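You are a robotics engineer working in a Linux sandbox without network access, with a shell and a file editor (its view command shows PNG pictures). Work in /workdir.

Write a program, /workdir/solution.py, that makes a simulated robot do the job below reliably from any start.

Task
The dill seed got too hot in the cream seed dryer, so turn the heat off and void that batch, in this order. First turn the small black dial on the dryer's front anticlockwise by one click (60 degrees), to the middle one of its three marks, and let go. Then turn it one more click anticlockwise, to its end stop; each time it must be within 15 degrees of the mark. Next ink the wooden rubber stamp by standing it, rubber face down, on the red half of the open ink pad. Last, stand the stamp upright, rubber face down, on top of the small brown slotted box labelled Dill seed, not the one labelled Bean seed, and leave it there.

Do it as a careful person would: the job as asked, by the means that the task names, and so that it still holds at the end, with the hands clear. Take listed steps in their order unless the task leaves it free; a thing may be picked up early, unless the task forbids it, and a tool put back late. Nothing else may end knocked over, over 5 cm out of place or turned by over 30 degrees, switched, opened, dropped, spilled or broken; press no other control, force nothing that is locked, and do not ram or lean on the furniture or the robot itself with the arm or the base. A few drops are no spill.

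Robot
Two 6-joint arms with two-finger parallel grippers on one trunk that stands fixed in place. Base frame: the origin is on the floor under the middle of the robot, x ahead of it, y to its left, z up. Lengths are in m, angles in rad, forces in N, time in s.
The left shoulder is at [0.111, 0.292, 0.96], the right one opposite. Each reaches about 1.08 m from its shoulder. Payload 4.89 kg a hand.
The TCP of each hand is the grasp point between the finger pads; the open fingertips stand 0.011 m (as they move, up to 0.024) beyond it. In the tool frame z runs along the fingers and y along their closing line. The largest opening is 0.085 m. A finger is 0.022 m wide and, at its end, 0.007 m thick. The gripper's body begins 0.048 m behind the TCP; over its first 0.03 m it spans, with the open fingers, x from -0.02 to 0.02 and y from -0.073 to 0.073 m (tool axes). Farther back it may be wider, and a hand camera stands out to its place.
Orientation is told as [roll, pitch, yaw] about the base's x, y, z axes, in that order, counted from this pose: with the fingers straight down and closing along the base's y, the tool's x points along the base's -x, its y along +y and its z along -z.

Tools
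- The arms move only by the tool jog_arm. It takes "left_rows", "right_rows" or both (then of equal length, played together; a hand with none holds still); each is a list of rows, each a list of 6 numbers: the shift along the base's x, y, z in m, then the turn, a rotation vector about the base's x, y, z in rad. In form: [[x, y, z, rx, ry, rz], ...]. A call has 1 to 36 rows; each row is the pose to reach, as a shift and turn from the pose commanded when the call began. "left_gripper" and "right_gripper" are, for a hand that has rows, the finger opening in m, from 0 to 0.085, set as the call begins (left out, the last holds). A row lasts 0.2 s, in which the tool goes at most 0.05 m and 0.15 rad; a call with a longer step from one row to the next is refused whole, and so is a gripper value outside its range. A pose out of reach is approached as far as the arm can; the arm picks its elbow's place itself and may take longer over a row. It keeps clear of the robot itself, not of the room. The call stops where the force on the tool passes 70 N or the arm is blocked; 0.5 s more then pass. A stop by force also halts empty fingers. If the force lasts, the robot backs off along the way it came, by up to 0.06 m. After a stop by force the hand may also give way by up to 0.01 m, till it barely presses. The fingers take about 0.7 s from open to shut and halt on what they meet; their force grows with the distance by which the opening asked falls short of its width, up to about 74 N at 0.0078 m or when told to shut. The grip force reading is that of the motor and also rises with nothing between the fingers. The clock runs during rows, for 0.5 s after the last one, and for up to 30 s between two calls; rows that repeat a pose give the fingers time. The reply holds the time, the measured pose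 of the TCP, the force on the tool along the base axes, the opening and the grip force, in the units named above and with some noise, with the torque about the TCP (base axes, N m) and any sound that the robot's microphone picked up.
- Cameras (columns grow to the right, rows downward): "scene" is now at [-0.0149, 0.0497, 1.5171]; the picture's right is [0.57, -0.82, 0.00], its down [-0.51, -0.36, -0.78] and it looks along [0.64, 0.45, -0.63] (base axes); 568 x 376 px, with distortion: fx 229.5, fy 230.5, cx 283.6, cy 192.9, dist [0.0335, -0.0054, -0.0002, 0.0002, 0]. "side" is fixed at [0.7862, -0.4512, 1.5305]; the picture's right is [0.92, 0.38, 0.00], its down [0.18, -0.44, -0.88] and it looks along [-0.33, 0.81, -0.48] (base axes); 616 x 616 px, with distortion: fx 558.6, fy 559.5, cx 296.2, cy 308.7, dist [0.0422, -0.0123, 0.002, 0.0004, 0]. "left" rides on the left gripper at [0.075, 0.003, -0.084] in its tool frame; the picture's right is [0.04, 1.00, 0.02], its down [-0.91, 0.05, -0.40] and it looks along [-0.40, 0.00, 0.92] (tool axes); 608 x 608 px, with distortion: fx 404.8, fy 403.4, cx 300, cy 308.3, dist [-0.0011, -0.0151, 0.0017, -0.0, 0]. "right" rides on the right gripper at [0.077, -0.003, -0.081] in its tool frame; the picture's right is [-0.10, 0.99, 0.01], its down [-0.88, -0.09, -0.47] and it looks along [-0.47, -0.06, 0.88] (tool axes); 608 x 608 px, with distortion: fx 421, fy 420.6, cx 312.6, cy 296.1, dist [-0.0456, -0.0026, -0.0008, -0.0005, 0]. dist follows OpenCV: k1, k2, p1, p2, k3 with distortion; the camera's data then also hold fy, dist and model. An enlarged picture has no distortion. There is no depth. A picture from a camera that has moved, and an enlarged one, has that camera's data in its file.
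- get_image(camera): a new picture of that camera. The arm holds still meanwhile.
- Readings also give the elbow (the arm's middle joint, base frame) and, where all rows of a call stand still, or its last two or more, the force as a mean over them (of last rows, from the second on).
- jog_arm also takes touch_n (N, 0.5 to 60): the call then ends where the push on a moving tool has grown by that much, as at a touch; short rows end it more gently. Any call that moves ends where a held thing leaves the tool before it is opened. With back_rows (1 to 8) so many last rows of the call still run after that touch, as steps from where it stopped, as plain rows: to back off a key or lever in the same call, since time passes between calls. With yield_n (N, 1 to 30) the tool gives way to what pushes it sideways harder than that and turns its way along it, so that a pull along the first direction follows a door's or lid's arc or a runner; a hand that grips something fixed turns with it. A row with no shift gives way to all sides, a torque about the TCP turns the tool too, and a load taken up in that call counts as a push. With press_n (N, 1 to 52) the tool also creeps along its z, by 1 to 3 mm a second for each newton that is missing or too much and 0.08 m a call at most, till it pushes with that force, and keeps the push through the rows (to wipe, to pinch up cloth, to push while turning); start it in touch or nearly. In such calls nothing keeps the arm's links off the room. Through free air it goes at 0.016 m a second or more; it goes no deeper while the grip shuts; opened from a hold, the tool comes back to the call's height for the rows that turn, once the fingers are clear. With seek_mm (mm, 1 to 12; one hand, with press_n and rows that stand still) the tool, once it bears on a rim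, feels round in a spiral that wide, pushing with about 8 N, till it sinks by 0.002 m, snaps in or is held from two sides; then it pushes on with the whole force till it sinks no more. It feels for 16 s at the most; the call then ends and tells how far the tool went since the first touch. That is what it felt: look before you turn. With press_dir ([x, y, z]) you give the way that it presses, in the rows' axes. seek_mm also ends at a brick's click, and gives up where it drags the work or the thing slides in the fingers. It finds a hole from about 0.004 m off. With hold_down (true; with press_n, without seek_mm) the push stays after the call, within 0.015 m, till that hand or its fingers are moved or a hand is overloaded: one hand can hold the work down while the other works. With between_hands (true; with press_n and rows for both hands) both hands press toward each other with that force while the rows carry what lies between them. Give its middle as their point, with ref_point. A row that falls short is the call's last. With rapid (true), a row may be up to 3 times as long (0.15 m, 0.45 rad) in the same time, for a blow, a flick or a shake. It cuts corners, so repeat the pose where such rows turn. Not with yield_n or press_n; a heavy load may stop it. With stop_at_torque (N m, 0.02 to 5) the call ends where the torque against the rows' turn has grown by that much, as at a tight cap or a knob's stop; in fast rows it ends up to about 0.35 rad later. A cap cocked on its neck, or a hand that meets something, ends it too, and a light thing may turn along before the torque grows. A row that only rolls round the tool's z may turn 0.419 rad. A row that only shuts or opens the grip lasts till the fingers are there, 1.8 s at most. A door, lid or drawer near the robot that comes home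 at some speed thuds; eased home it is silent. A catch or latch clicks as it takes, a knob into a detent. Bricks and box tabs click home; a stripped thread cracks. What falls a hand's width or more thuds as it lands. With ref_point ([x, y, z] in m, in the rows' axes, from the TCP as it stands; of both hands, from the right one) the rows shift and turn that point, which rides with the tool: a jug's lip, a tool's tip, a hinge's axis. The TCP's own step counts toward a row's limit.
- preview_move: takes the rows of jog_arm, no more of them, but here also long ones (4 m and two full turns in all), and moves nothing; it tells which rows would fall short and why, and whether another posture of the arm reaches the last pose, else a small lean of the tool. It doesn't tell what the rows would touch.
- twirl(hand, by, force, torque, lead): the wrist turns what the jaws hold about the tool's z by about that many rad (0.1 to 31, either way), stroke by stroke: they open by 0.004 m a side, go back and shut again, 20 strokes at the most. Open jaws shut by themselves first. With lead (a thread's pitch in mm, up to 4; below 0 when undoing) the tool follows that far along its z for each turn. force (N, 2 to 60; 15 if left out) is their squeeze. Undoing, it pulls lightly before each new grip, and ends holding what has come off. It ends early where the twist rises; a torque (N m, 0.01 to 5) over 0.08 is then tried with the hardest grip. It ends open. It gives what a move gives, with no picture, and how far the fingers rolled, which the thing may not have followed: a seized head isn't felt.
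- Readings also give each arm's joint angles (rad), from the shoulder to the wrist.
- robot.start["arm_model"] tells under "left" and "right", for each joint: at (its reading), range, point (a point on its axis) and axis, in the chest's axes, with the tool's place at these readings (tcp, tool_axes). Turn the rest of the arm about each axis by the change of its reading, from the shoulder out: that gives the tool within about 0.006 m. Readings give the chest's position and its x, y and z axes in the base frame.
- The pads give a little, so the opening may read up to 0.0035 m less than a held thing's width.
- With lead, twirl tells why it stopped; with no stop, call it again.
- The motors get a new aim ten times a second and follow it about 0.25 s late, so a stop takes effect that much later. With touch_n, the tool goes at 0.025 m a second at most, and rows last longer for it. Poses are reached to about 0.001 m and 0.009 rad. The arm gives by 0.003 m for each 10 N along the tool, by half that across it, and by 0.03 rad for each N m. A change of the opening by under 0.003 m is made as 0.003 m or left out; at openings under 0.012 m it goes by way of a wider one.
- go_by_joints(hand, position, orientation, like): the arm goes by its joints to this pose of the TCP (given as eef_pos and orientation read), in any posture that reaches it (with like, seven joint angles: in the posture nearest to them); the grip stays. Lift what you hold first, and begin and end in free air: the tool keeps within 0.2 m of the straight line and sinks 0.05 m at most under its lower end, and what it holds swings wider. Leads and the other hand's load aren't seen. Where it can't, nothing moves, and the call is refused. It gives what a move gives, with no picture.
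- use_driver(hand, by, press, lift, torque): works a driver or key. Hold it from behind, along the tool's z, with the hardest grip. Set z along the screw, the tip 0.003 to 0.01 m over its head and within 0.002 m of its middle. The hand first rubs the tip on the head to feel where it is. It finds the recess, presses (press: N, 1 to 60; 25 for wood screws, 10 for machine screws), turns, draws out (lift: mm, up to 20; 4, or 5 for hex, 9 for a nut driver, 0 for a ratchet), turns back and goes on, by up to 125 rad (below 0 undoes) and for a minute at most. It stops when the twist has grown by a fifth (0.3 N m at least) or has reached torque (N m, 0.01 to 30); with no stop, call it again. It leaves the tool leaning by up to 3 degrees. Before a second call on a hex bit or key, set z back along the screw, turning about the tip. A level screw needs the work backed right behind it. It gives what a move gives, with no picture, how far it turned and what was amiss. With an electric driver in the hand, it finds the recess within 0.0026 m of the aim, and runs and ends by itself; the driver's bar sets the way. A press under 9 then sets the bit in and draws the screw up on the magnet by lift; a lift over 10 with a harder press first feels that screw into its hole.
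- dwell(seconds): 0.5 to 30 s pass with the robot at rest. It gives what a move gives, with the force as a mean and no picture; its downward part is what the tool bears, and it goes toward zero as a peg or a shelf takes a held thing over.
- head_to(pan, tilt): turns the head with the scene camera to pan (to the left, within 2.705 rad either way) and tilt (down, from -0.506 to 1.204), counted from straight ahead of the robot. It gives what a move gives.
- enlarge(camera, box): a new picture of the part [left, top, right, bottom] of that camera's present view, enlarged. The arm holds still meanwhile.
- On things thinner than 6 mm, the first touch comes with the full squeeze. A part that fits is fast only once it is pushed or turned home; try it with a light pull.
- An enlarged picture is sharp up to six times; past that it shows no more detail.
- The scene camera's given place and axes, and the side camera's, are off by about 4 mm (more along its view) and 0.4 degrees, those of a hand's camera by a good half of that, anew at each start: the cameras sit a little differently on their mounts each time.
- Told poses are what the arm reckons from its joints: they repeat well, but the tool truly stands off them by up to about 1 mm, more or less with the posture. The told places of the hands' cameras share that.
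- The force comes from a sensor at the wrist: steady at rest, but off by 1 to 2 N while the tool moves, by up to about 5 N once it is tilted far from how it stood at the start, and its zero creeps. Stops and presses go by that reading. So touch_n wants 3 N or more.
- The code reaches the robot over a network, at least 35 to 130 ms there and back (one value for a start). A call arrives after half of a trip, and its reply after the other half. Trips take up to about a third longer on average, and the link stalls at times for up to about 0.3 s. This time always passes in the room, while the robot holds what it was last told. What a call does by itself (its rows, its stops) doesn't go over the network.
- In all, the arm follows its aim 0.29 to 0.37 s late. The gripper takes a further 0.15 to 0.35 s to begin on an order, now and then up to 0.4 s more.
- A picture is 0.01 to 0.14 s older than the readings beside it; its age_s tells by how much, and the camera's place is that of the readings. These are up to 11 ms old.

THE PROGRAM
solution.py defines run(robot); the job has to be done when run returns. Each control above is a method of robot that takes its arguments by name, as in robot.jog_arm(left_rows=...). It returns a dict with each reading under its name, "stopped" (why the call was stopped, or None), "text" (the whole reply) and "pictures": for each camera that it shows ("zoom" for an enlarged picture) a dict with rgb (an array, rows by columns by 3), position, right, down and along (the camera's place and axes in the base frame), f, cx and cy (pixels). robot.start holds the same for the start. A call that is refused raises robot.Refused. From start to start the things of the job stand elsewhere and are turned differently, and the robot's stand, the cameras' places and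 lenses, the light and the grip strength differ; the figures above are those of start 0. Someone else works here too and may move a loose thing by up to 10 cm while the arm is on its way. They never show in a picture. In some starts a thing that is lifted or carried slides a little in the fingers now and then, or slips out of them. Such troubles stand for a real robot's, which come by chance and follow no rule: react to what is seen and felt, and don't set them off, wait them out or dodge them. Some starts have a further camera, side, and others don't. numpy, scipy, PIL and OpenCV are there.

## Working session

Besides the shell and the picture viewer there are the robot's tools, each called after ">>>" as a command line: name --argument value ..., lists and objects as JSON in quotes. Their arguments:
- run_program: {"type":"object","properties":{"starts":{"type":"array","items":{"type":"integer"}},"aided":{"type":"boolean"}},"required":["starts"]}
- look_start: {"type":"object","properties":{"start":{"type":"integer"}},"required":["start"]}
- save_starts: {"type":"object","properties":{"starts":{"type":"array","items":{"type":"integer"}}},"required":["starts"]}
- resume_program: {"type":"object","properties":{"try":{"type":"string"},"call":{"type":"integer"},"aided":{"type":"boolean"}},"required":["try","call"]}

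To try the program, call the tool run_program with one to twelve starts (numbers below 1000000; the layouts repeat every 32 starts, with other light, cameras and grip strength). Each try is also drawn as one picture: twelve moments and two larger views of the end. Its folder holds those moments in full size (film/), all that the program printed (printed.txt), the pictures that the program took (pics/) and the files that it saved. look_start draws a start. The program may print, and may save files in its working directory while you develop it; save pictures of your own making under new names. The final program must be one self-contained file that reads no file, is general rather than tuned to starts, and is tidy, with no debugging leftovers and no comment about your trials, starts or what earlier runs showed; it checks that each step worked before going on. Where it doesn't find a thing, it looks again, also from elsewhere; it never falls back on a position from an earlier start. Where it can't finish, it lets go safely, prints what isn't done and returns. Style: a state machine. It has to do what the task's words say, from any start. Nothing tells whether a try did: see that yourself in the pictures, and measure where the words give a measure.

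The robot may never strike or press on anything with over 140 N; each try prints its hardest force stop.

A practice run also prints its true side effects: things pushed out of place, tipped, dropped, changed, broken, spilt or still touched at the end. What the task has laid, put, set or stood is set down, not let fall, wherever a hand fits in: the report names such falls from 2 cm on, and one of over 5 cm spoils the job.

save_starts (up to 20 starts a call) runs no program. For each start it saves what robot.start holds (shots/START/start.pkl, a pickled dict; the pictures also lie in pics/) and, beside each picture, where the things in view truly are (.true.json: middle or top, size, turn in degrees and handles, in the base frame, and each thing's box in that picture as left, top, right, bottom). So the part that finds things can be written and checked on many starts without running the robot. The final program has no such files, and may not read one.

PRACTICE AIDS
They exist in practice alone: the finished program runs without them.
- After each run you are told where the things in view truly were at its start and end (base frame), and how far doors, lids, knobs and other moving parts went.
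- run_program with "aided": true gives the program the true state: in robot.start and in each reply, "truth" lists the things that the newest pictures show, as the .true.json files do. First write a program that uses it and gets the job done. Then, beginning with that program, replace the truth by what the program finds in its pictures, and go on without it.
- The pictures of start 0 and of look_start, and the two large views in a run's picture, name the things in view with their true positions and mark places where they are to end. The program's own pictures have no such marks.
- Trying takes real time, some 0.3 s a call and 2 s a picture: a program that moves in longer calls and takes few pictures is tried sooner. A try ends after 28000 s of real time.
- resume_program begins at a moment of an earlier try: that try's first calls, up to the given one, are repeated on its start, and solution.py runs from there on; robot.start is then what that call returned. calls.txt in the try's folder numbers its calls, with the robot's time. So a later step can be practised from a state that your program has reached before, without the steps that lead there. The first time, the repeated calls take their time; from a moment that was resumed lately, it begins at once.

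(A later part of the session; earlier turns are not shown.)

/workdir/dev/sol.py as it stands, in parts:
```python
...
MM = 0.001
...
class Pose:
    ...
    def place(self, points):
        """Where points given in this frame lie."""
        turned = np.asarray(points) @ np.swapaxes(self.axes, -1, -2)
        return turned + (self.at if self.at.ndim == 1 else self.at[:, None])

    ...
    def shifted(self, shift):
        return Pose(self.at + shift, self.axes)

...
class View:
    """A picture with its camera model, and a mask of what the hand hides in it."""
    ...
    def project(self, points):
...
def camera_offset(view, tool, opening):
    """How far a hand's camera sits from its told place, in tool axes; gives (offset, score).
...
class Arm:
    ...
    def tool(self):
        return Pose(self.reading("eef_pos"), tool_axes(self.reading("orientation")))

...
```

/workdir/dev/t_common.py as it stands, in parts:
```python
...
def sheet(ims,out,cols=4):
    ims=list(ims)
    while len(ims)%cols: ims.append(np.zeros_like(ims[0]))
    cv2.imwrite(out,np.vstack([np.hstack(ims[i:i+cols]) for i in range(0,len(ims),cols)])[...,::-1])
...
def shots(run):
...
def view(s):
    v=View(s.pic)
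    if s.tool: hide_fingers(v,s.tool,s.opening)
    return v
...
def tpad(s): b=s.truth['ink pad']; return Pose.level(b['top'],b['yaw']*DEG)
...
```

View /tmp/a.png

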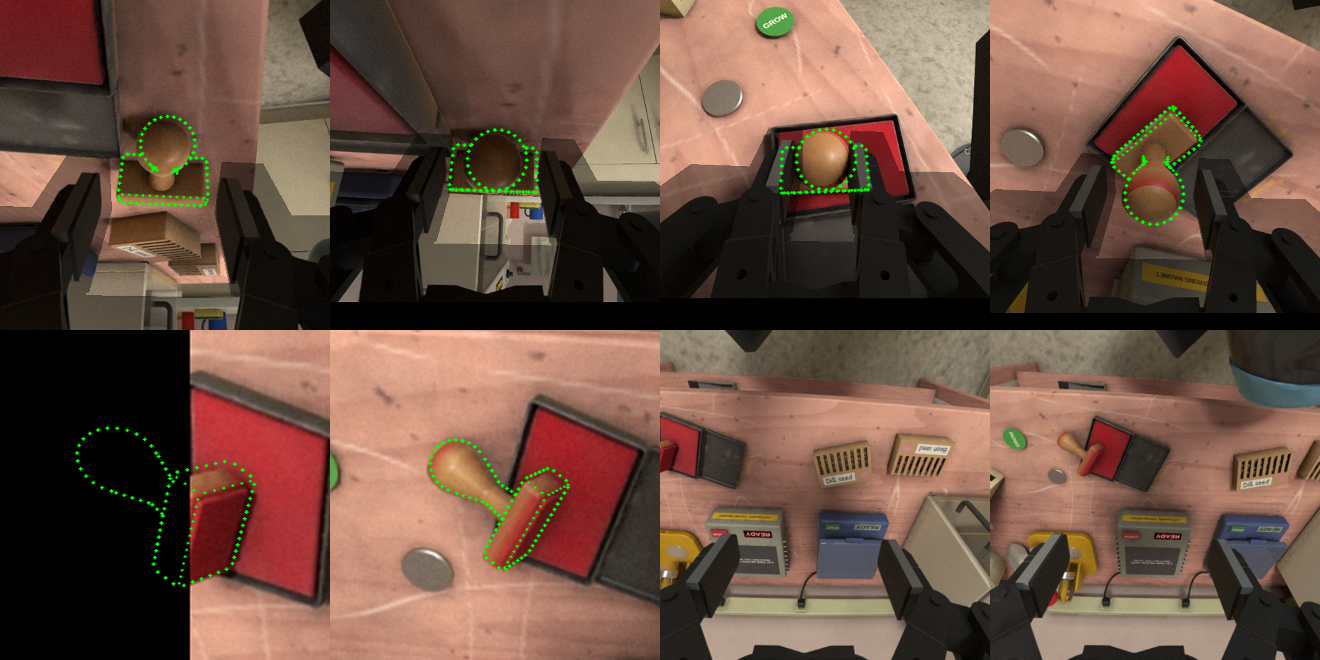

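```bash
cd /workdir; for f in runs/0{09,10,11,17,18,21,22}_*/trace.txt; do grep -A3 "^SURVEY_BENCH" $f | grep find_stamp | head -1 | grep -o "(0\.[0-9]*" | tr -d '('; done | sort | tr '\n' ' '; echo; echo false:; grep find_stamp runs/018_start163/trace.txt | tail -n +3 | grep -o "(0\.[0-9]*" | tr -d '(' | sort | uniq -c | tr '\n' ' '; cat dev/t_lying.py; cd dev; python3 - <<'E'
from t_common import *
S=shots('022_start70')
ims=[]
for i in (112,114,116,159,174,176):
    s=S[i]; p=tpad(s); v=view(s); off,_=camera_offset(View(S[114].pic),S[114].tool,S[114].opening); v.camera=v.camera.shifted(s.tool.axes@off)
    im=(np.clip(v.rgb*1.5,0,1)*255).astype(np.uint8).copy()
    for z,col in((-0.014,(0,255,0)),(-0.006,(0,200,255))):
        q=v.project(p.place(np.array([[-53,36,0],[-53,104,0],[53,104,0],[53,36,0]])*MM+z*Z)); cv2.polylines(im,[q.astype(np.int32)],True,col,1,cv2.LINE_AA)
    ims.append(cv2.resize(im,(430,430)))
sheet(ims,'/tmp/a.png',3)
E
```

```text
0.47 0.47 0.48 0.49 0.5 0.51 0.51 0.51 0.51 0.52 0.52 0.52 0.52 0.53 0.53 0.53 0.53 0.53 0.53 0.54 0.54 0.54 0.54 0.54 0.55 0.55 0.55 0.55 0.56 0.56 0.57 0.57 0.57 0.57 0.57 0.57 0.57 0.57 0.58 0.58 0.58 0.58 0.58 0.58 0.59 0.59 0.59 0.6 0.6 0.6 0.61 0.61 0.61 0.61 0.63 
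false:
      1 0.3       3 0.31       4 0.32       2 0.33       3 0.34       6 0.35       1 0.36       5 0.37      13 0.38       5 0.39       3 0.4       4 0.41       1 0.43       1 0.45 from t_plan import *
rng=np.random.default_rng(int(sys.argv[1])); ok=n=0
for s in range(int(sys.argv[1]),20,2):
  for rep in range(3):
    j=setup(s,False); j.todo=j.todo[2+rep%2:]
    a,b=j.tops[Step.INK].at,j.tops[Step.VOID].at
    while 1:
        tilt,spin=[(90,90),(90,90),(108,0)][rng.integers(3)]; h=rng.uniform(-180,180)
        at=a+(b-a)*rng.uniform(0.1,0.9)+rng.normal(size=3)*0.03; at[2]=j.bench.at[2]+BALL_RADIUS
        ax=j.bench.axes@turn(h*DEG*Z)@turn(tilt*DEG*Y)@turn(spin*DEG*Z); st=Pose(at+0.04*ax[:,2]*[1,1,0],ax)
        R=j.room; R.blocks=R.blocks[1:]
        if R.gaps(st.at)>0.017 and R.gaps(st.place(BLOCK_CORNERS)).min()>0.003 and j.bench.local(st.at)[0]>-0.16: break
    j.stamp=st; t=time.time(); n+=1
    try: r=transfer(j); ok+=1
    except Setback as e: r=f'NONE {time.time()-t:.0f}s'
    print(s,tilt,f'h{h:.0f} x{j.bench.local(st.at)[0]*1000:.0f} gap{R.gaps(st.at)*1000:.0f}',r,flush=True)
print(ok,n)
```

View /tmp/a.png

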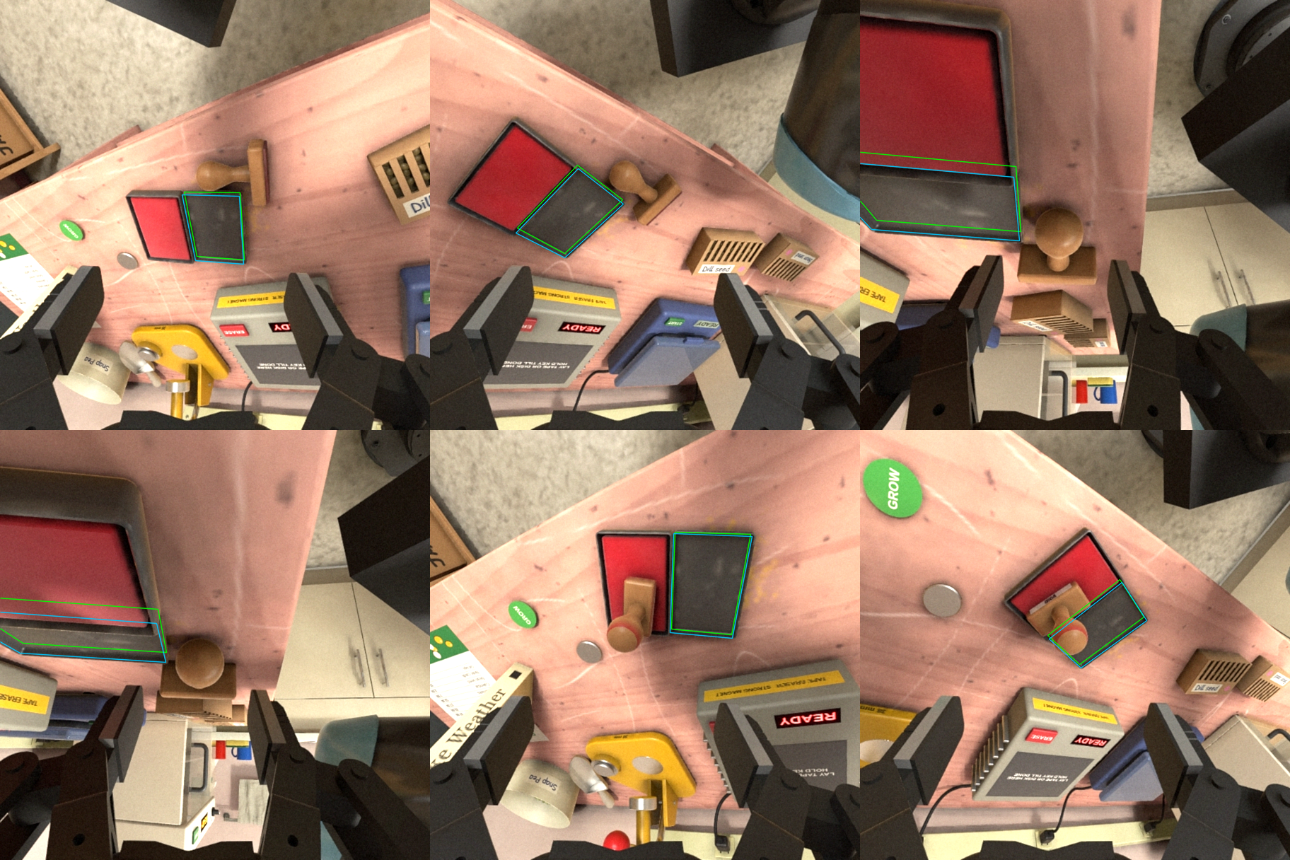

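```bash
cd /workdir && ls && wc -l parts/* && cat build.sh && cat parts/6_job.py
```

```text
build.sh
dev
lst.py
lst2.py
mont.py
parts
pics
runs
shots
solution.py
start0
  128 parts/1_geometry.py
  343 parts/2_vision.py
  222 parts/3_stamp.py
  268 parts/4_arm.py
   93 parts/5_plan.py
  453 parts/6_job.py
 1507 total
#!/bin/bash
# usage: build.sh [extra dev files]
cd /workdir
cat parts/[1-9]_*.py "$@" > solution.py
python3 -c "import ast;ast.parse(open('solution.py').read())" && wc -l solution.py
# ------------------------------------------------------------------ the job

class Step(enum.Enum):
    """What the task asks for, in its order."""
    FIRST_CLICK = "turn the dial to its middle mark"
    SECOND_CLICK = "turn the dial to its end stop"
    INK = "ink the stamp on the pad"
    VOID = "stand the stamp on the Dill seed box"


class State(enum.Enum):
    """Each state is the method of Job with its name, which gives the next state."""
    FIND_DRYER = enum.auto()
    MEASURE_DIAL = enum.auto()
    CHECK_DIAL = enum.auto()
    TURN_DIAL = enum.auto()
    SURVEY_BENCH = enum.auto()
    SPOT_BYSTANDERS = enum.auto()
    READ_LABELS = enum.auto()
    CHECK_STAMP = enum.auto()
    PICK_STAMP = enum.auto()
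    CARRY_STAMP = enum.auto()
    CHECK_LOAD = enum.auto()
    FIND_TARGET = enum.auto()
    STAND_STAMP = enum.auto()
    RECOVER = enum.auto()
    WITHDRAW = enum.auto()
    END = enum.auto()


class Job:
    MARKS = {Step.FIRST_CLICK: 0.0, Step.SECOND_CLICK: -60 * DEG}
    MOST_SETBACKS, MOST_STATES = 14, 160

    def __init__(self, robot):
        self.robot = robot
        self.arms = [Arm(robot, "left"), Arm(robot, "right")]  # the first is at work
        self.todo = list(Step)
        self.dryer = self.dial_angle = self.slant = None
        self.tops = {}  # where the stamp is to stand, by step
        self.other_boxes, self.bystanders = [], []
        self.stamp = self.taken_at = None
        self.held = None  # the stamp's pose in the tool's frame, while it is in the hand

    def run(self):
        state, setbacks = State.FIND_DRYER, 0
        for count in itertools.count():
            try:
                following = getattr(self, state.name.lower())()
            except (Setback, self.robot.Refused) as setback:
                print(f"Setback in {state.name}: {setback}")
                setbacks += 1
                following = State.END if state is State.WITHDRAW else State.RECOVER
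            if following is State.END:
                break
            worn_out = setbacks > self.MOST_SETBACKS or count > self.MOST_STATES
            state = State.WITHDRAW if worn_out else following
        undone = "; ".join(step.value for step in self.todo)
        print(f"Not done: {undone}." if undone else "The job is done.")

    # -------------------------------------------------------------- states: the dial

    def find_dryer(self):
        for view in self.room_views():
            dryer, score = find_panel(view)
            if score > 0.6:
                self.dryer = dryer
                return State.MEASURE_DIAL
        print("The dryer is nowhere to be seen.")
        return State.WITHDRAW

    def measure_dial(self):
        self.go_to_dial()
        views = [self.arm.look()]
        dryer, score = fit_panel(views[0], self.dryer)
        if score < 0.5:
            dryer, score = find_panel(views[0])
        if score < 0.5:
            raise Setback("the hand's camera doesn't see the dryer's panel")
        self.dryer = dryer
        for pose in self.dial_looks()[1:]:
            self.arm.move(pose)
            views.append(self.arm.look())
        self.dryer, _ = fit_dial(views, self.dryer, None, 0.002)
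        angle = self.pointer_in(views[-1])
        self.dryer, score = fit_dial(views, self.dryer, angle, 0.0007)
        if score < 0.55:
            raise Setback("the pictures don't agree on where the dial is")
        return State.CHECK_DIAL

    def check_dial(self):
        self.dial_angle = self.pointer_in(self.arm.look())
        if abs(self.dial_angle - self.MARKS[self.todo[0]]) < 10 * DEG:
            self.tick_off()
        if self.todo[0] in self.MARKS:
            return State.TURN_DIAL
        self.park(self.arm)
        return State.SURVEY_BENCH

    def turn_dial(self):
        start, mark = self.dial_angle, self.MARKS[self.todo[0]]
        self.arm.move(self.at_dial(start, 0.03), opening=0.025)
        if self.arm.feel_toward(self.at_dial(start), 0.004):
            raise Setback("the fingers met something on the way round the dial")
        self.arm.set_opening(0.003)
        if not 0.004 < self.arm.opening < 0.011:
            raise Setback("the fingers didn't close on the dial's bar")
        angles = np.linspace(start, mark, int(abs(mark - start) / (4 * DEG)) + 2)
        stopped = self.arm.follow([self.at_dial(angle) for angle in angles], touch_n=25)
        self.arm.set_opening(0.03)
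        self.arm.move(self.arm.tool.backed(0.04), stride=0.015, opening=WIDE_OPEN)
        if stopped:
            raise Setback("the dial pushed back")
        return State.CHECK_DIAL

    # -------------------------------------------------------------- states: the stamp

    def survey_bench(self):
        self.tops, self.other_boxes, self.bystanders, self.stamp = {}, [], [], None
        beside_dryer = self.bench.place([0, -0.58, 0])
        self.work_with(min(self.arms, key=lambda arm: length(arm.rest.at - beside_dryer)))
        pads, boxes, half = [], [], np.array([0.17, 0.42])
        for middle, views in self.bench_views():
            if self.stamp is None:
                stamp, score = find_stamp(views, middle, half)
                self.stamp = settled(stamp, self.bench) if score > STAMP_SEEN else None
            if self.stamp:
                for view in views:
                    hide_stamp(view, self.stamp)
            pads = pads or find_tops(PAD, views, middle.shifted(PAD_HEIGHT * Z), half)
            boxes = apart(boxes + find_tops(BOX, views, middle.shifted(BOX_HEIGHT * Z), half), 0.065)
            if self.stamp and pads and len(boxes) > 1:
                break
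        if not (self.stamp and pads and boxes):
            raise Setback("the stamp, the ink pad and the boxes are not all to be seen")
        self.tops[Step.INK], self.other_boxes = pads[0][0], [box for box, _ in boxes[:2]]
        return State.SPOT_BYSTANDERS

    def spot_bystanders(self):
        """Sweep high along the work to see what else stands there, before the hand goes low."""
        pad = self.tops[Step.INK]
        ys = self.bench.local([thing.at for thing in (pad, self.stamp, *self.other_boxes)])[:, 1]
        views = self.sweep(-0.04, np.arange(ys.min() - 0.13, ys.max() + 0.1, 0.08), 0)
        if len(views) < 4:
            raise Setback("the hands can't get a good look along the bench")
        for view in views:
            hide_stamp(view, self.stamp)
            hide_block(view, pad, PAD_WITH_LID_HALF, PAD_HEIGHT)
            for box in self.other_boxes:
                hide_block(view, box, BOX_HALF, BOX_HEIGHT)
        self.bystanders = find_bystanders(views, self.room, (ys.min() - 0.22, ys.max() + 0.18))
        return State.READ_LABELS

    def read_labels(self):
        """Of two boxes, one label is enough, as the stamp may cover the other."""
        names = [self.label_of(box) for box in self.other_boxes]
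        for index, name in enumerate(names):
            others = names[:index] + names[index + 1:]
            if (name == "Dill" and "Dill" not in others) or (name is None and others == ["Bean"]):
                self.tops[Step.VOID] = self.other_boxes.pop(index)
                return State.CHECK_STAMP
        raise Setback(f"the boxes' labels read {names}")

    def check_stamp(self):
        middle = Pose(np.append(self.stamp.at[:2], self.bench.at[2]), self.bench.axes)
        views = list(itertools.islice(self.views_of(middle.at + 0.05 * Z, 0.15), 3))
        if len(views) < 2:
            raise Setback("the hand can't get a good look at the stamp")
        stamp, score = best_of([stamp_at_ball(views, self.stamp.at),
                                find_stamp(views, middle, np.array([0.14, 0.14]))])
        if score < STAMP_SEEN:
            raise Setback("the stamp is not where it was last seen")
        moved, self.stamp = length(stamp.at - self.stamp.at), settled(stamp, self.bench)
        if moved > 0.06:
            return State.CHECK_STAMP
        if self.way_to_go < 0.06:
            if not self.spot_target(views):
                raise Setback("the top under the stamp is not where it was")
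            if stands_on(self.stamp, self.target, PAD_HALF if self.inking else BOX_HALF):
                self.tick_off()
        return State.PICK_STAMP if self.todo else State.WITHDRAW

    def pick_stamp(self):
        arm, grip = plan_pick(self.arms, self.stamp, self.target, self.room)
        self.work_with(arm)
        arm.move(*approach_path(grip), opening=AROUND_BALL)
        if not self.stamp_in_place():
            return State.CHECK_STAMP
        if arm.feel_toward(grip, 0.004):
            if length(arm.tool.at - grip.at) > 0.005:
                raise Setback("the fingers met something on the way round the ball")
            arm.move(arm.tool.shifted(0.003 * Z))
        if not self.stamp_in_place():
            self.let_go()
            return State.CHECK_STAMP
        if not arm.pinch(2 * BALL_RADIUS):
            raise Setback("the fingers didn't close on the ball")
        self.held, self.taken_at = arm.tool.inverse() @ self.stamp, arm.tool
        return State.CARRY_STAMP

    def carry_stamp(self):
        """Go one leg of the way, so that a slide in the fingers is seen in good time."""
        path, _ = plan_carry(self.arm, self.held, self.target, self.room)
        self.carry([pose for pose in path if length((pose.at - path[0].at)[:2]) < 0.13])
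        return State.CHECK_LOAD

    def check_load(self):
        """A slide counts only if it shows against several backgrounds."""
        views = []
        for view in self.views_with_load([0], [0, -0.4, 0.4]):
            view.camera = self.arm.tool.inverse() @ view.camera
            views.append(view)
            slid = slide_in(views, self.held)
            if not slid:
                break
        if slid:
            print("The stamp has slid in the fingers.")
            self.held, self.stamp = slid, self.arm.tool @ slid
        return State.FIND_TARGET if self.way_to_go < 0.03 else State.CARRY_STAMP

    def find_target(self):
        """See that the top is under the stamp, or look round for it from higher and higher."""
        if length(lean_and_twist(self.arm.tool.axes)[:2]) > 35 * DEG:
            return State.STAND_STAMP  # the camera can't see below, so the touch has to tell
        for view in self.views_with_load([0, 0.08, 0.16], [0, -1.1, 1.1]):
            if self.spot_target([view]):
                return State.STAND_STAMP if self.way_to_go < 0.03 else State.CARRY_STAMP
        raise Setback("the top for the stamp is not to be seen")

    def stand_stamp(self):
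        path, end = plan_carry(self.arm, self.held, self.target, self.room)
        self.carry(path)
        touched = self.arm.feel_toward(end.shifted(-0.02 * Z), 0.0015)
        self.note_load()
        self.spot_target([self.arm.look()])
        if self.way_to_go > 0.015:
            return State.CARRY_STAMP
        if not touched or self.arm.tool.at[2] > end.at[2] + 0.014:
            raise Setback("the stamp didn't come to rest on the top")
        self.let_go()
        return State.CHECK_STAMP

    # -------------------------------------------------------------- states: backing out

    def recover(self):
        self.withdraw()
        if not self.todo:
            return State.END
        return State.FIND_DRYER if self.todo[0] in self.MARKS else State.SURVEY_BENCH

    def withdraw(self):
        """Set a held stamp down where it was taken from, let go and move clear."""
        if self.has_load():
            self.arm.carry(carry_path(self.arm.tool, self.taken_at, self.held, self.room))
        if self.has_load():
            self.arm.feel_toward(self.taken_at.shifted(-0.04 * Z), 0.002)
        if self.arm.opening < WIDE_OPEN - 0.01:
            self.let_go()
        self.park(self.arm)
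        return State.END

    # -------------------------------------------------------------- what is known

    @property
    def arm(self):
        return self.arms[0]

    @property
    def bench(self):
        return self.dryer and self.dryer.shifted(-DIAL_OVER_BENCH * Z)

    @property
    def room(self):
        boxes = [self.tops.get(Step.VOID), *self.other_boxes]
        return Room(self.bench, self.tops.get(Step.INK), boxes, self.bystanders)

    @property
    def inking(self):
        return self.todo[0] is Step.INK

    @property
    def target(self):
        return self.tops[self.todo[0]]

    @property
    def way_to_go(self):
        return length((self.stamp.at - self.target.at)[:2])

    def tick_off(self):
        print(f"Done: {self.todo.pop(0).value}.")

    # -------------------------------------------------------------- moving

    def park(self, arm):
        if length(arm.tool.at - arm.rest.at) < 0.01:
            return
        if self.dryer is not None:
            rise = self.dryer.at[2] + 0.04 - arm.tool.at[2]
            if rise > 0:
                above = arm.tool.shifted(self.dryer.axes @ [-0.05, 0, rise])
                arm.follow(glide(arm.tool, [above], 0.04, 0.13))
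        arm.move(arm.rest, opening=WIDE_OPEN)

    def work_with(self, arm):
        self.arms.sort(key=lambda other: other is not arm)
        self.park(self.arms[1])

    def go_to(self, goals):
        """Bring an arm that reaches all these poses to the first; gives whether there is one."""
        for arm in self.arms:
            way = arm.way_to(goals, self.room)
            if way:
                self.work_with(arm)
                arm.move(*way, opening=WIDE_OPEN)
                return True
        return False

    def let_go(self):
        self.held = None
        self.arm.set_opening(AROUND_BALL)
        self.arm.move(self.arm.tool.backed(APPROACH), stride=0.012)

    def has_load(self):
        return self.held is not None and self.arm.grips

    def note_load(self):
        if not self.has_load():
            raise Setback("the stamp has slipped out of the fingers")
        self.stamp = self.arm.tool @ self.held

    def carry(self, goals):
        stopped = self.arm.carry(goals)
        self.note_load()
        if stopped:
            raise Setback(f"the stamp didn't get there ({stopped})")

    def at_dial(self, angle, back=0.0, slant=None):
        """The tool's pose with a corner of each pad on the dial's bar, or backed off from there."""
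        axes = self.dryer.axes @ turn(angle * X) @ tool_axes([0, (slant or self.slant) - np.pi / 2, 0])
        return Pose(self.dryer.place([-0.0105, 0, 0]) - axes @ [-0.011, 0, 0.024 + back], axes)

    def go_to_dial(self):
        for slant in (45, 35, 25):
            self.slant = slant * DEG
            if self.go_to(self.dial_looks() + [self.at_dial(a * DEG) for a in range(60, -61, -20)]):
                return
        raise Setback("neither arm reaches the dial")

    # -------------------------------------------------------------- looking

    def room_views(self):
        """Pictures from the head; from the hands, as an elbow may be in its way; then all round."""
        def head_view():
            return View(self.robot.get_image(camera="scene")["pictures"]["scene"])

        yield head_view()
        ahead = self.robot.start["head pan, tilt"][0]
        for aside, arm in itertools.product((0.3, -0.5, 1.0), self.arms):
            here = arm.tool
            pose = Pose(here.at + 0.05 * Z, tool_axes([0, -50 * DEG, ahead + aside]))
            if arm.can_pass([pose], self.room):
                arm.move(pose)
                view = arm.look()
                arm.move(here)
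                yield view
        for aside in (0.8, -0.8, 0):
            self.robot.head_to(pan=ahead + aside, tilt=0.55)
            yield head_view()

    def dial_looks(self):
        close_by = [self.at_dial(angle * DEG, 0.045) for angle in (-20, 25, 60)]
        return [self.at_dial(0, 0.1, 50 * DEG), *close_by]

    def looking_at(self, place, distance, orientation):
        return Pose(place, self.bench.axes @ tool_axes(np.multiply(orientation, DEG))).backed(distance)

    def sweep(self, x, ys, yaw):
        """Pictures from high over these points of the bench."""
        poses = [self.looking_at(self.bench.place([x - 0.03, y, 0]), 0.29, (0, -14, yaw)) for y in ys]
        return [self.arm.look() for pose in poses if self.go_to([pose])]

    def bench_views(self):
        """Each (middle, pictures) of a stretch of the bench: beside the dryer, then farther out."""
        for x, y, yaw in ((-0.04, -0.52, 0), (-0.04, -0.25, 30), (-0.04, -0.75, -30), (0.08, -0.58, 0)):
            views = self.sweep(x, [y + 0.17, y, y - 0.17], yaw)
            if len(views) > 1:
                yield self.bench @ Pose.level([x, y, 0], 0), views

    def views_of(self, place, distance):
        """Pictures of a place from one side after another."""
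        for orientation in ((0, 0, 0), (-14, -12, -25), (14, -12, 25), (0, -25, 0), (-12, -30, 0),
                            (12, -30, 0), (0, -40, 0), (0, 20, 0)):
            way = self.arm.way_to([self.looking_at(place, distance, orientation)], self.room, spare=True)
            if way:
                self.arm.move(*way, opening=WIDE_OPEN)
                yield self.arm.look()

    def views_with_load(self, rises, twists):
        """Pictures from the hand that holds the stamp, raised and twisted by so much."""
        start = self.arm.tool
        for rise, twist in itertools.product(rises, twists):
            pose = Pose(start.at + rise * Z, turn(twist * Z) @ start.axes)
            if not rise and not twist:
                yield self.arm.look()
            elif self.arm.can_pass([pose], self.room, self.arm.opening):
                self.carry([pose])
                yield self.arm.look()

    def pointer_in(self, view):
        angle, score = read_dial(view, self.dryer)
        if score < 0.6 or abs(angle) > 80 * DEG:
            raise Setback("the dial's pointer can't be read")
        return angle

    def label_in(self, view, box):
        closer = self.arm.look_closer(view, box.place(LABEL_CORNERS))
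        if closer is None:
            return None
        hide_stamp(closer, self.stamp)
        return read_label(closer, box)

    def label_of(self, box):
        for view in self.views_of(box.at, 0.2):
            hide_stamp(view, self.stamp)
            top, score = fit_top(BOX, view, box)
            name = score > TOP_SEEN and self.label_in(view, top)
            if name:
                return name
        return None

    def spot_target(self, views):
        """Find the stamp's top again; gives whether it is seen. A box elsewhere has to read Dill."""
        for view in views:
            hide_stamp(view, self.stamp)
        pattern = PAD if self.inking else BOX
        unmoved, score = best_of(fit_top(pattern, view, self.target) for view in views)
        fits = [(unmoved, score + 0.1), *find_tops(pattern, views, self.target, np.array([0.13, 0.13]))]
        for top, score in apart(fits, 0.065):
            if score < TOP_SEEN or any(length(top.at - box.at) < 0.03 for box in self.other_boxes):
                continue
            in_place = length(top.at - self.target.at) < 0.04
            if self.inking or in_place or self.label_in(views[-1], top) == "Dill":
                self.tops[self.todo[0]] = top
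                return True
        return False

    def stamp_in_place(self):
        stamp, score = fit_stamp([StampView(self.arm.look(), self.stamp.at)], self.stamp, 0.003, 0.04)
        return score > STAMP_SEEN and length(stamp.at - self.stamp.at) < 0.008


def run(robot):
    Job(robot).run()
```

```bash
cd /workdir && cat parts/1_geometry.py parts/2_*.py
```

```text
"""Turn the seed dryer's heat off, ink the stamp and stand it on the Dill seed box.

The job is a state machine (class Job). Things are found by fitting their shapes
to the pictures, and every step is checked in new pictures before the next begins.
Lengths are in m and angles in rad.
"""
import copy
import enum
import itertools
from dataclasses import dataclass

import cv2
import numpy as np
from scipy.spatial.transform import Rotation

MM = 0.001
DEG = np.pi / 180
X, Y, Z = np.eye(3)


# ------------------------------------------------------------------ geometry

def turn(vector):
    """The rotation matrix (or matrices) of a rotation vector."""
    return Rotation.from_rotvec(vector).as_matrix()


def turn_between(start, end):
    """The rotation vector, in base axes, that takes one set of axes to another."""
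    return Rotation.from_matrix(end @ start.T).as_rotvec()


def length(vectors):
    return np.linalg.norm(vectors, axis=-1)


def dot(first, second):
    return np.einsum("...i,...i->...", first, second)


def unit(vectors):
    return vectors / (length(vectors)[..., None] + 1e-12)


def wrap(angle, period=2 * np.pi):
    return (angle + period / 2) % period - period / 2


def bearing(vector):
    return np.arctan2(vector[1], vector[0])


def lattice(xs, ys, zs):
    """All points with these coordinates, as an array [x, y, z, 3]."""
    return np.stack(np.meshgrid(xs, ys, zs, indexing="ij"), -1)


def corners(xs, ys, zs):
    return lattice(xs, ys, zs).reshape(-1, 3)


@dataclass(eq=False)
class Pose:
    """A place, with its axes as columns. It may also hold a batch of them."""
    at: np.ndarray
    axes: np.ndarray

    @staticmethod
    def level(at, yaw):
        return Pose(np.asarray(at, float), turn(np.multiply.outer(yaw, Z)))

    @property
    def yaw(self):
        return bearing(self.axes[:, 0])

    @property
    def tilt(self):
        return np.arccos(np.clip(self.axes[2, 2], -1, 1))

    def place(self, points):
        """Where points given in this frame lie."""
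        turned = np.asarray(points) @ np.swapaxes(self.axes, -1, -2)
        return turned + (self.at if self.at.ndim == 1 else self.at[:, None])

    def local(self, points):
        return (np.asarray(points) - self.at) @ self.axes

    def shifted(self, shift):
        return Pose(self.at + shift, self.axes)

    def backed(self, distance):
        return self.shifted(-distance * self.axes[:, 2])

    def inverse(self):
        return Pose(-self.at @ self.axes, self.axes.T)

    def __matmul__(self, other):
        return Pose(self.place(other.at), self.axes @ other.axes)


def climb(score, start, spread, rounds=16, count=100):
    """Maximise a score that takes a batch of parameter rows; gives (row, score)."""
    random = np.random.default_rng(0)
    mean = best = np.asarray(start, float)
    shape = np.diag(np.square(spread))
    weights = np.log(count // 5 + 0.5) - np.log(np.arange(1, count // 5 + 1))
    weights /= weights.sum()
    for _ in range(rounds):
        trials = random.multivariate_normal(mean, shape, count)
        trials[:2] = best, mean
        scores = score(trials)
        order = np.argsort(-scores)[:len(weights)]
        best, steps = trials[order[0]], trials[order] - mean
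        shape = 0.3 * shape + 0.7 * (steps.T * weights) @ steps
        mean = mean + weights @ steps
    return best, scores.max()


def peaks(values, count, radius):
    """The indices of the highest values that lie apart in the first two axes."""
    values, found = values.copy(), []
    for _ in range(count):
        index = np.unravel_index(values.argmax(), values.shape)
        found.append(index)
        values[tuple(slice(max(i - radius, 0), i + radius + 1) for i in index[:2])] = -np.inf
    return found


# ------------------------------------------------------------------ pictures

class View:
    """A picture with its camera model, and a mask of what the hand hides in it."""

    def __init__(self, picture):
        self.camera = Pose(np.array(picture["position"], float),
                           np.array([picture[key] for key in ("right", "down", "along")]).T)
        self.focal = np.array([picture["f"], picture.get("fy", picture["f"])], float)
        self.centre = np.array([picture["cx"], picture["cy"]], float)
        self.dist = np.array(picture.get("dist", np.zeros(5)), float)
        self.rgb = np.asarray(picture["rgb"], np.float32) / 255
        self.size = np.array(self.rgb.shape[1::-1])
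        self.open = np.ones(self.rgb.shape[:2], np.float32)

    def project(self, points):
        local = self.camera.local(points)
        depth = np.maximum(local[..., 2], 0.45 * length(local[..., :2]) + 1e-6)
        x, y = local[..., 0] / depth, local[..., 1] / depth
        if self.dist.any():
            k1, k2, p1, p2, k3 = self.dist
            r2 = x * x + y * y
            gain = 1 + r2 * (k1 + r2 * (k2 + r2 * k3))
            x, y = (x * gain + 2 * p1 * x * y + p2 * (r2 + 2 * x * x),
                    y * gain + 2 * p2 * x * y + p1 * (r2 + 2 * y * y))
        return (np.stack([x, y], -1) * self.focal + self.centre).astype(np.float32)

    def ray(self, pixel):
        flat = (np.reshape(pixel, (1, 1, 2)) - self.centre) / self.focal
        x, y = cv2.undistortPoints(flat, np.eye(3), self.dist)[0, 0]
        return unit(self.camera.axes @ [x, y, 1])

    def colours(self, points):
        """The colours at a 2-D array of points, and whether each is in sight."""
        pixels = self.project(points)
        return sample(self.rgb, pixels), sample(self.open, pixels)

    def softened(self, place, width):
        """The same view, blurred by this width at a place."""
        view = copy.copy(self)
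        view.rgb = blur(self.rgb, width * self.focal[0] / length(place - self.camera.at))
        return view

    def hide(self, points):
        hull = cv2.convexHull(self.project(points).astype(np.int32))
        cv2.fillConvexPoly(self.open, hull, 0)


def sample(image, pixels):
    return cv2.remap(image, pixels, None, cv2.INTER_LINEAR)


def blur(image, sigma):
    return cv2.GaussianBlur(image, (0, 0), sigma)


def edge_field(rgb, sigma):
    """How clear an edge each pixel shows, as a vector at twice the angle of its normal."""
    smooth = np.log(blur(rgb, sigma) + 0.04)
    grey = smooth.mean(-1, keepdims=True)
    smooth = grey + 2.5 * (smooth - grey)
    dy, dx = np.gradient(smooth * sigma, axis=(0, 1))
    xx, yy, xy = dot(dx, dx), dot(dy, dy), dot(dx, dy)
    energy = xx + yy
    scale = 0.6 * energy + 0.6 * blur(energy, 2 * sigma) + 0.0008
    return np.dstack([xx - yy, 2 * xy]) / scale[..., None]


def agreement(edges, directions):
    """How well samples of an edge field run along these directions in the picture."""
    x, y = np.moveaxis(unit(directions), -1, 0)
    return edges[..., 0] * (y * y - x * x) - 2 * edges[..., 1] * x * y


# ------------------------------------------------------------------ dryer, pad and boxes

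class Pattern:
    """How a thing looks: coloured points in its own frame."""

    def __init__(self, points, colours, marks):
        self.marks = marks  # parts in sight, and what a match counts for at each
        self.image = np.asarray(colours, np.float32)
        self.points, self.colours = points.reshape(-1, 3), self.image.reshape(-1, 3)

    def score(self, view, poses, scales=1.0):
        """For a batch of poses: the correlation with the picture, marked down where it is hidden."""
        seen, weights = view.colours(poses.place(self.points * np.reshape(scales, (-1, 1, 1))))
        total = weights.sum(1)[:, None] + 1e-3
        seen -= (np.einsum("np,npc->nc", weights, seen) / total)[:, None]
        drawn = self.colours - (weights @ self.colours / total)[:, None]

        def product(first, second):
            return np.einsum("np,npc,npc->n", weights, first, second)

        spread = np.sqrt(product(seen, seen) * product(drawn, drawn)) + 1e-4 * len(self.points)
        return product(seen, drawn) / spread * np.interp(weights.mean(1), *self.marks)

    def score_map(self, colours, weights, quarters):
        """The same score at every point of a map, with the pattern turned by so many quarters."""
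        image = np.rot90(self.image - self.colours.mean(0), quarters)
        colours = colours - np.float32(self.colours.mean())

        def mean(values, drawn=None):
            if drawn is None:
                return cv2.blur(weights * values, image.shape[1::-1])
            return cv2.filter2D(weights * values, -1, drawn / drawn.size)

        part = mean(1) + 1e-3
        product, seen_spread, drawn_spread = 0, mean(dot(colours, colours)), mean(1, dot(image, image))
        for channel in range(3):
            seen, drawn = mean(colours[..., channel]), mean(1, image[..., channel])
            product += mean(colours[..., channel], image[..., channel]) - seen * drawn / part
            seen_spread -= seen * seen / part
            drawn_spread -= drawn * drawn / part
        return product / (np.sqrt(abs(seen_spread * drawn_spread)) + 1e-4) * np.interp(part, *self.marks)


def draw(us, vs, step, ground, patches, plane=(X, Y), marks=((0.1, 0.3), (0, 1))):
    """A flat pattern, given in mm; each patch is a colour and a test of (u, v)."""
    u, v = np.meshgrid(*(np.arange(low, high + step / 2, step) for low, high in (us, vs)),
                       indexing="ij")
    layers = []
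    for du, dv in itertools.product(np.array([-3, -1, 1, 3]) * step / 8, repeat=2):
        layers.append(np.tile(ground, u.shape + (1,)))
        for colour, inside in patches:
            layers[-1][inside(u + du, v + dv)] = colour
    return Pattern(np.stack([u, v], -1) @ np.array(plane) * MM, np.mean(layers, 0), marks)


def oblong(u0, v0, half_u, half_v):
    return lambda u, v: (abs(u - u0) < half_u) & (abs(v - v0) < half_v)


def disc(u0, v0, radius):
    return lambda u, v: np.hypot(u - u0, v - v0) < radius


CREAM, BLACK, WHITE = (0.7, 0.68, 0.62), (0.12, 0.12, 0.12), (0.85, 0.85, 0.8)

# The dryer's frame lies where the dial's axis meets the front: x into the dryer, z up.
# Dial angles count clockwise from straight up, which is about that x.
FRONT = (-Y, Z)
DIAL_OVER_BENCH = 0.252
DIAL_DISC_DEPTH, DIAL_BAR_DEPTH = 0.006, 0.021
PANEL = draw((-32, 236), (-24, 24), 4, CREAM,
             [(BLACK, disc(0, -2, 13)), ((0.12, 0.05, 0.03), oblong(105, 0, 40, 14)),
              ((0.55, 0.45, 0.25), oblong(105, 0, 34, 7)),
              ((0.2, 0.45, 0.25), oblong(205, -2, 20, 12))], FRONT, ((0, 1), (0, 1)))
DISPLAY = draw((59, 151), (-20, 20), 1, CREAM,
               [(BLACK, oblong(105, 0, 40, 14))], FRONT)
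DIAL_DISC = draw((-14, 14), (-14, 14), 0.7, CREAM, [(BLACK, disc(0, 0, 12.3))], FRONT)
POINTER = draw((-2.8, 2.8), (-10, 11), 0.35, BLACK, [(WHITE, oblong(0, 7.8, 1.1, 4.2))], FRONT)

MAP_STEP, MAP_BLUR = 2, 1.2 * MM
TOP_MARKS = ((0.1, 0.35, 1), (0, 0.9, 1))
TOP_SEEN = 0.72

PAD_HEIGHT, PAD_HALF = 0.014, np.array([0.048, 0.029])
PAD_WITH_LID_HALF = np.array([0.055, 0.11])  # the lid may lie on either side
PAD = draw((-53, 53), (-34, 34), MAP_STEP, BLACK,
           [((0.65, 0.17, 0.18), oblong(0, 0, 50.5, 31.5))], marks=TOP_MARKS)

BOX_HEIGHT, BOX_HALF = 0.030, np.array([0.050, 0.035])
BOX = draw((-48, 48), (-34, 34), MAP_STEP, (0.68, 0.54, 0.38),
           [((0.22, 0.16, 0.11), oblong(u, 14.5, 2.9, 19)) for u in np.linspace(-41, 41, 8)]
           + [(WHITE, oblong(-12.5, -19.5, 30, 9)), ((0.58, 0.58, 0.58), oblong(-12.5, -20.5, 25, 4.5)),
              ((0.8, 0.5, 0.6), disc(35, -19.5, 6))], marks=TOP_MARKS)
LABEL_CORNERS = corners([-0.043, 0.018], [-0.029, -0.010], 0)


def green_spots(view):
    """The pixels at the middle of the biggest green patches."""
    red, green, blue = np.moveaxis(blur(view.rgb, 1.0), -1, 0)
    mask = (green > 1.15 * red + 0.02) & (green > 1.08 * blue)
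    _, _, stats, middles = cv2.connectedComponentsWithStats(mask.astype(np.uint8))
    return middles[1 + np.argsort(-stats[1:, cv2.CC_STAT_AREA])[:30]]


def fit_panel(view, guess):
    """Refine the dryer's frame on its panel; gives (pose, score)."""
    row, score = climb(lambda rows: PANEL.score(view, Pose.level(rows[:, :3], rows[:, 3])),
                       [*guess.at, guess.yaw], [0.008, 0.008, 0.006, 0.06], rounds=22)
    return Pose.level(row[:3], row[3]), score


def find_panel(view):
    """Try each green patch as the dryer's start key; gives the best (pose, score)."""
    guesses = []
    for spot in green_spots(view):
        ray = view.ray(spot)
        reach, yaw, _ = corners(np.geomspace(0.3, 1.3, 30),
                                bearing(ray) + np.arange(-60, 61, 10) * DEG, 0).T
        poses = Pose.level(view.camera.at + reach[:, None] * ray, yaw)
        poses = poses.shifted(0.205 * poses.axes[:, :, 1])
        scores = PANEL.score(view, poses)
        guesses.append((Pose(poses.at[scores.argmax()], poses.axes[scores.argmax()]), scores.max()))
    guesses.sort(key=lambda guess: -guess[1])
    return best_of(fit_panel(view, pose) for pose, _ in guesses[:3])


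def best_of(fits):
    return max(fits, key=lambda fit: fit[1], default=(None, -1.0))


def pointer_poses(dryer, angles):
    at = dryer.at - DIAL_BAR_DEPTH * dryer.axes[..., 0]
    return Pose(np.broadcast_to(at, (len(angles), 3)), dryer.axes @ turn(np.outer(angles, X)))


def read_dial(view, dryer):
    """The angle of the dial's white pointer; gives (angle, score)."""
    angle, across, up = corners(np.arange(-180, 180, 2) * DEG,
                                *[np.arange(-0.5, 0.6, 0.5) * MM] * 2).T
    poses = pointer_poses(dryer, angle).shifted(np.outer(across, dryer.axes[:, 1]) + np.outer(up, Z))
    scores = POINTER.score(view, poses)
    return angle[scores.argmax()], scores.max()


def fit_dial(views, guess, angle, spread):
    """Refine the dryer's frame on its display and dial, at an angle if known; gives (pose, score)."""
    def score(rows):
        dryer, scales = Pose.level(rows[:, :3], rows[:, 3]), rows[:, 4]
        parts = [(DISPLAY, dryer), (DIAL_DISC, dryer.shifted(-DIAL_DISC_DEPTH / 2 * dryer.axes[..., 0]))]
        if angle is not None:
            parts.append((POINTER, pointer_poses(dryer, np.full(len(rows), angle))))
        scores = [part.score(view, poses, scales) for view in views for part, poses in parts]
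        return np.mean(scores, 0) - 0.002 * np.square((scales - 1) / 0.015)

    row, fit = climb(score, [*guess.at, guess.yaw, 1], [spread] * 3 + [6 * spread, 0.004],
                     rounds=20, count=60)
    return Pose.level(row[:3], row[3]), fit


def fit_top(pattern, view, guess):
    """Refine the pose of a level top at a known height; gives (pose, score)."""
    view = view.softened(guess.at, MAP_BLUR)

    def poses(rows):
        return Pose.level(guess.at + rows[..., :3] * [1, 1, 0], guess.yaw + rows[..., 2])

    def score(rows):
        return pattern.score(view, poses(rows), rows[:, 3]) - 0.002 * np.square((rows[:, 3] - 1) / 0.02)

    row, fit = climb(score, [0, 0, 0, 1], [0.002, 0.002, 0.03, 0.008], rounds=7, count=40)
    return poses(row), fit


def slide_top(pattern, view, guess):
    """Refine a rough guess, which on a box may be off by whole slots; gives (pose, score)."""
    top, _ = fit_top(pattern, view, guess)
    places = top.place(np.outer(np.arange(-50, 51) * MM, X))
    scores = pattern.score(view, Pose.level(places, np.full(len(places), top.yaw)))
    return fit_top(pattern, view, Pose(places[scores.argmax()], top.axes))


def find_tops(pattern, views, middle, half):
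    """The (pose, score) of each level top like the pattern, within half of a middle pose."""
    rim = middle.place(corners(*np.outer(half + 0.06, [-1, 1]), 0))
    fits = []
    for view in views:
        guesses, soft = [], view.softened(middle.at, MAP_BLUR)
        for yaw in np.arange(0, 90, 7.5) * DEG:
            frame = Pose.level(middle.at, yaw)
            xs, ys = (np.arange(-end, end, MAP_STEP * MM) for end in frame.local(rim).max(0)[:2])
            points = frame.place(lattice(xs, ys, 0)[:, :, 0])
            within = (abs(middle.local(points)[..., :2]) < half).all(-1)
            colours, weights = soft.colours(points)
            for quarters in range(4):
                scores = pattern.score_map(colours, weights, quarters) * within
                guesses += [(Pose.level(points[index], yaw + quarters * 90 * DEG), scores[index])
                            for index in peaks(scores, 2, 25) if scores[index] > TOP_SEEN - 0.15]
        fits += [slide_top(pattern, view, pose) for pose, _ in apart(guesses, 0.03)[:5]]
    return [fit for fit in apart(fits, 0.065) if fit[1] > TOP_SEEN]


def apart(fits, distance):
    """The (pose, score) pairs, best first, without those close to a better one."""
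    kept = []
    for pose, score in sorted(fits, key=lambda fit: -fit[1]):
        if all(length(pose.at - other.at) > distance for other, _ in kept):
            kept.append((pose, score))
    return kept


def read_label(view, box):
    """'Dill', 'Bean' or None. Past the capital, Dill has tall letters and Bean none."""
    points = lattice(np.arange(-41, 16, 0.25), np.arange(-26.7, -12.3, 0.25), 0)[:, :, 0] * MM
    colours, in_sight = view.colours(box.place(points))
    shade = colours[..., :2].mean(-1)
    paper = cv2.morphologyEx(shade, cv2.MORPH_CLOSE, np.ones((15, 15)))
    darkness = 1 - shade / (paper + 1e-3)
    ink = darkness > max(0.5 * np.percentile(darkness, 97), 0.12)
    if in_sight.min() < 0.5 or not 0.1 < ink.mean() < 0.45:
        return None
    (left, foot), (right, head) = np.percentile(np.argwhere(ink), [0.5, 99.5], axis=0).astype(int)
    wide, high = right - left, head - foot
    letters = ink[left + int(0.2 * wide):left + int(0.38 * wide)]
    tall = letters[:, foot + int(0.75 * high):head].mean()
    if letters[:, foot:foot + high // 2].mean() < 0.15 or 0.06 < tall < 0.14:
        return None
    return "Dill" if tall > 0.1 else "Bean"


def hide_block(view, top, half, height):
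    view.hide(top.place(corners(*np.outer(half + 0.008, [-1, 1]), [-height, 0])))


# ------------------------------------------------------------------ bystanders

# For low and tall things: the heights at which to look for their sides, and the height to allow.
BYSTANDER_KINDS = ((np.linspace(0.015, 0.085, 15), 0.125), (np.linspace(0.06, 0.17, 15), 0.24))
BYSTANDER_SEEN, BYSTANDER_MARGIN = 0.55, 0.012


def upright_scores(views, feet, heights):
    """How well the views agree that an upright edge stands on each of a 2-D array of points."""
    on_edges, coverage = 0, 1
    for view in views:
        in_sight = cv2.erode(view.open, np.ones((5, 5)))
        field = edge_field(view.rgb, 1.2) * in_sight[..., None]
        levels = [view.project(feet + height * Z) for height in heights]
        along = [agreement(sample(field, level), levels[1] - levels[0]) / 0.6 for level in levels]
        on_edges += cv2.dilate(np.clip(along, 0, 1).mean(0), np.ones((3, 3)))
        coverage += np.mean([sample(in_sight, level) for level in levels], 0)
    return on_edges / coverage


def find_bystanders(views, room, span):
    """Blocks, as two corners in the bench's frame, round what else stands on a span of the bench."""
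    feet = lattice(np.arange(-0.18, 0.16, 0.002), np.arange(*span, 0.002), 0)[:, :, 0]
    blocks = []
    for heights, top in BYSTANDER_KINDS:
        unknown = room.gaps(room.bench.place(feet + heights.mean() * Z)) > 0.025
        edges = unknown & (upright_scores(views, room.bench.place(feet), heights) > BYSTANDER_SEEN)
        count, groups = cv2.connectedComponents(cv2.dilate(edges.astype(np.uint8), np.ones((25, 25))))
        for group in range(1, count):
            points = feet[edges & (groups == group)][:, :2]
            if len(points) >= 10:
                blocks.append(((*points.min(0) - BYSTANDER_MARGIN, 0),
                               (*points.max(0) + BYSTANDER_MARGIN, top)))
    return blocks
```

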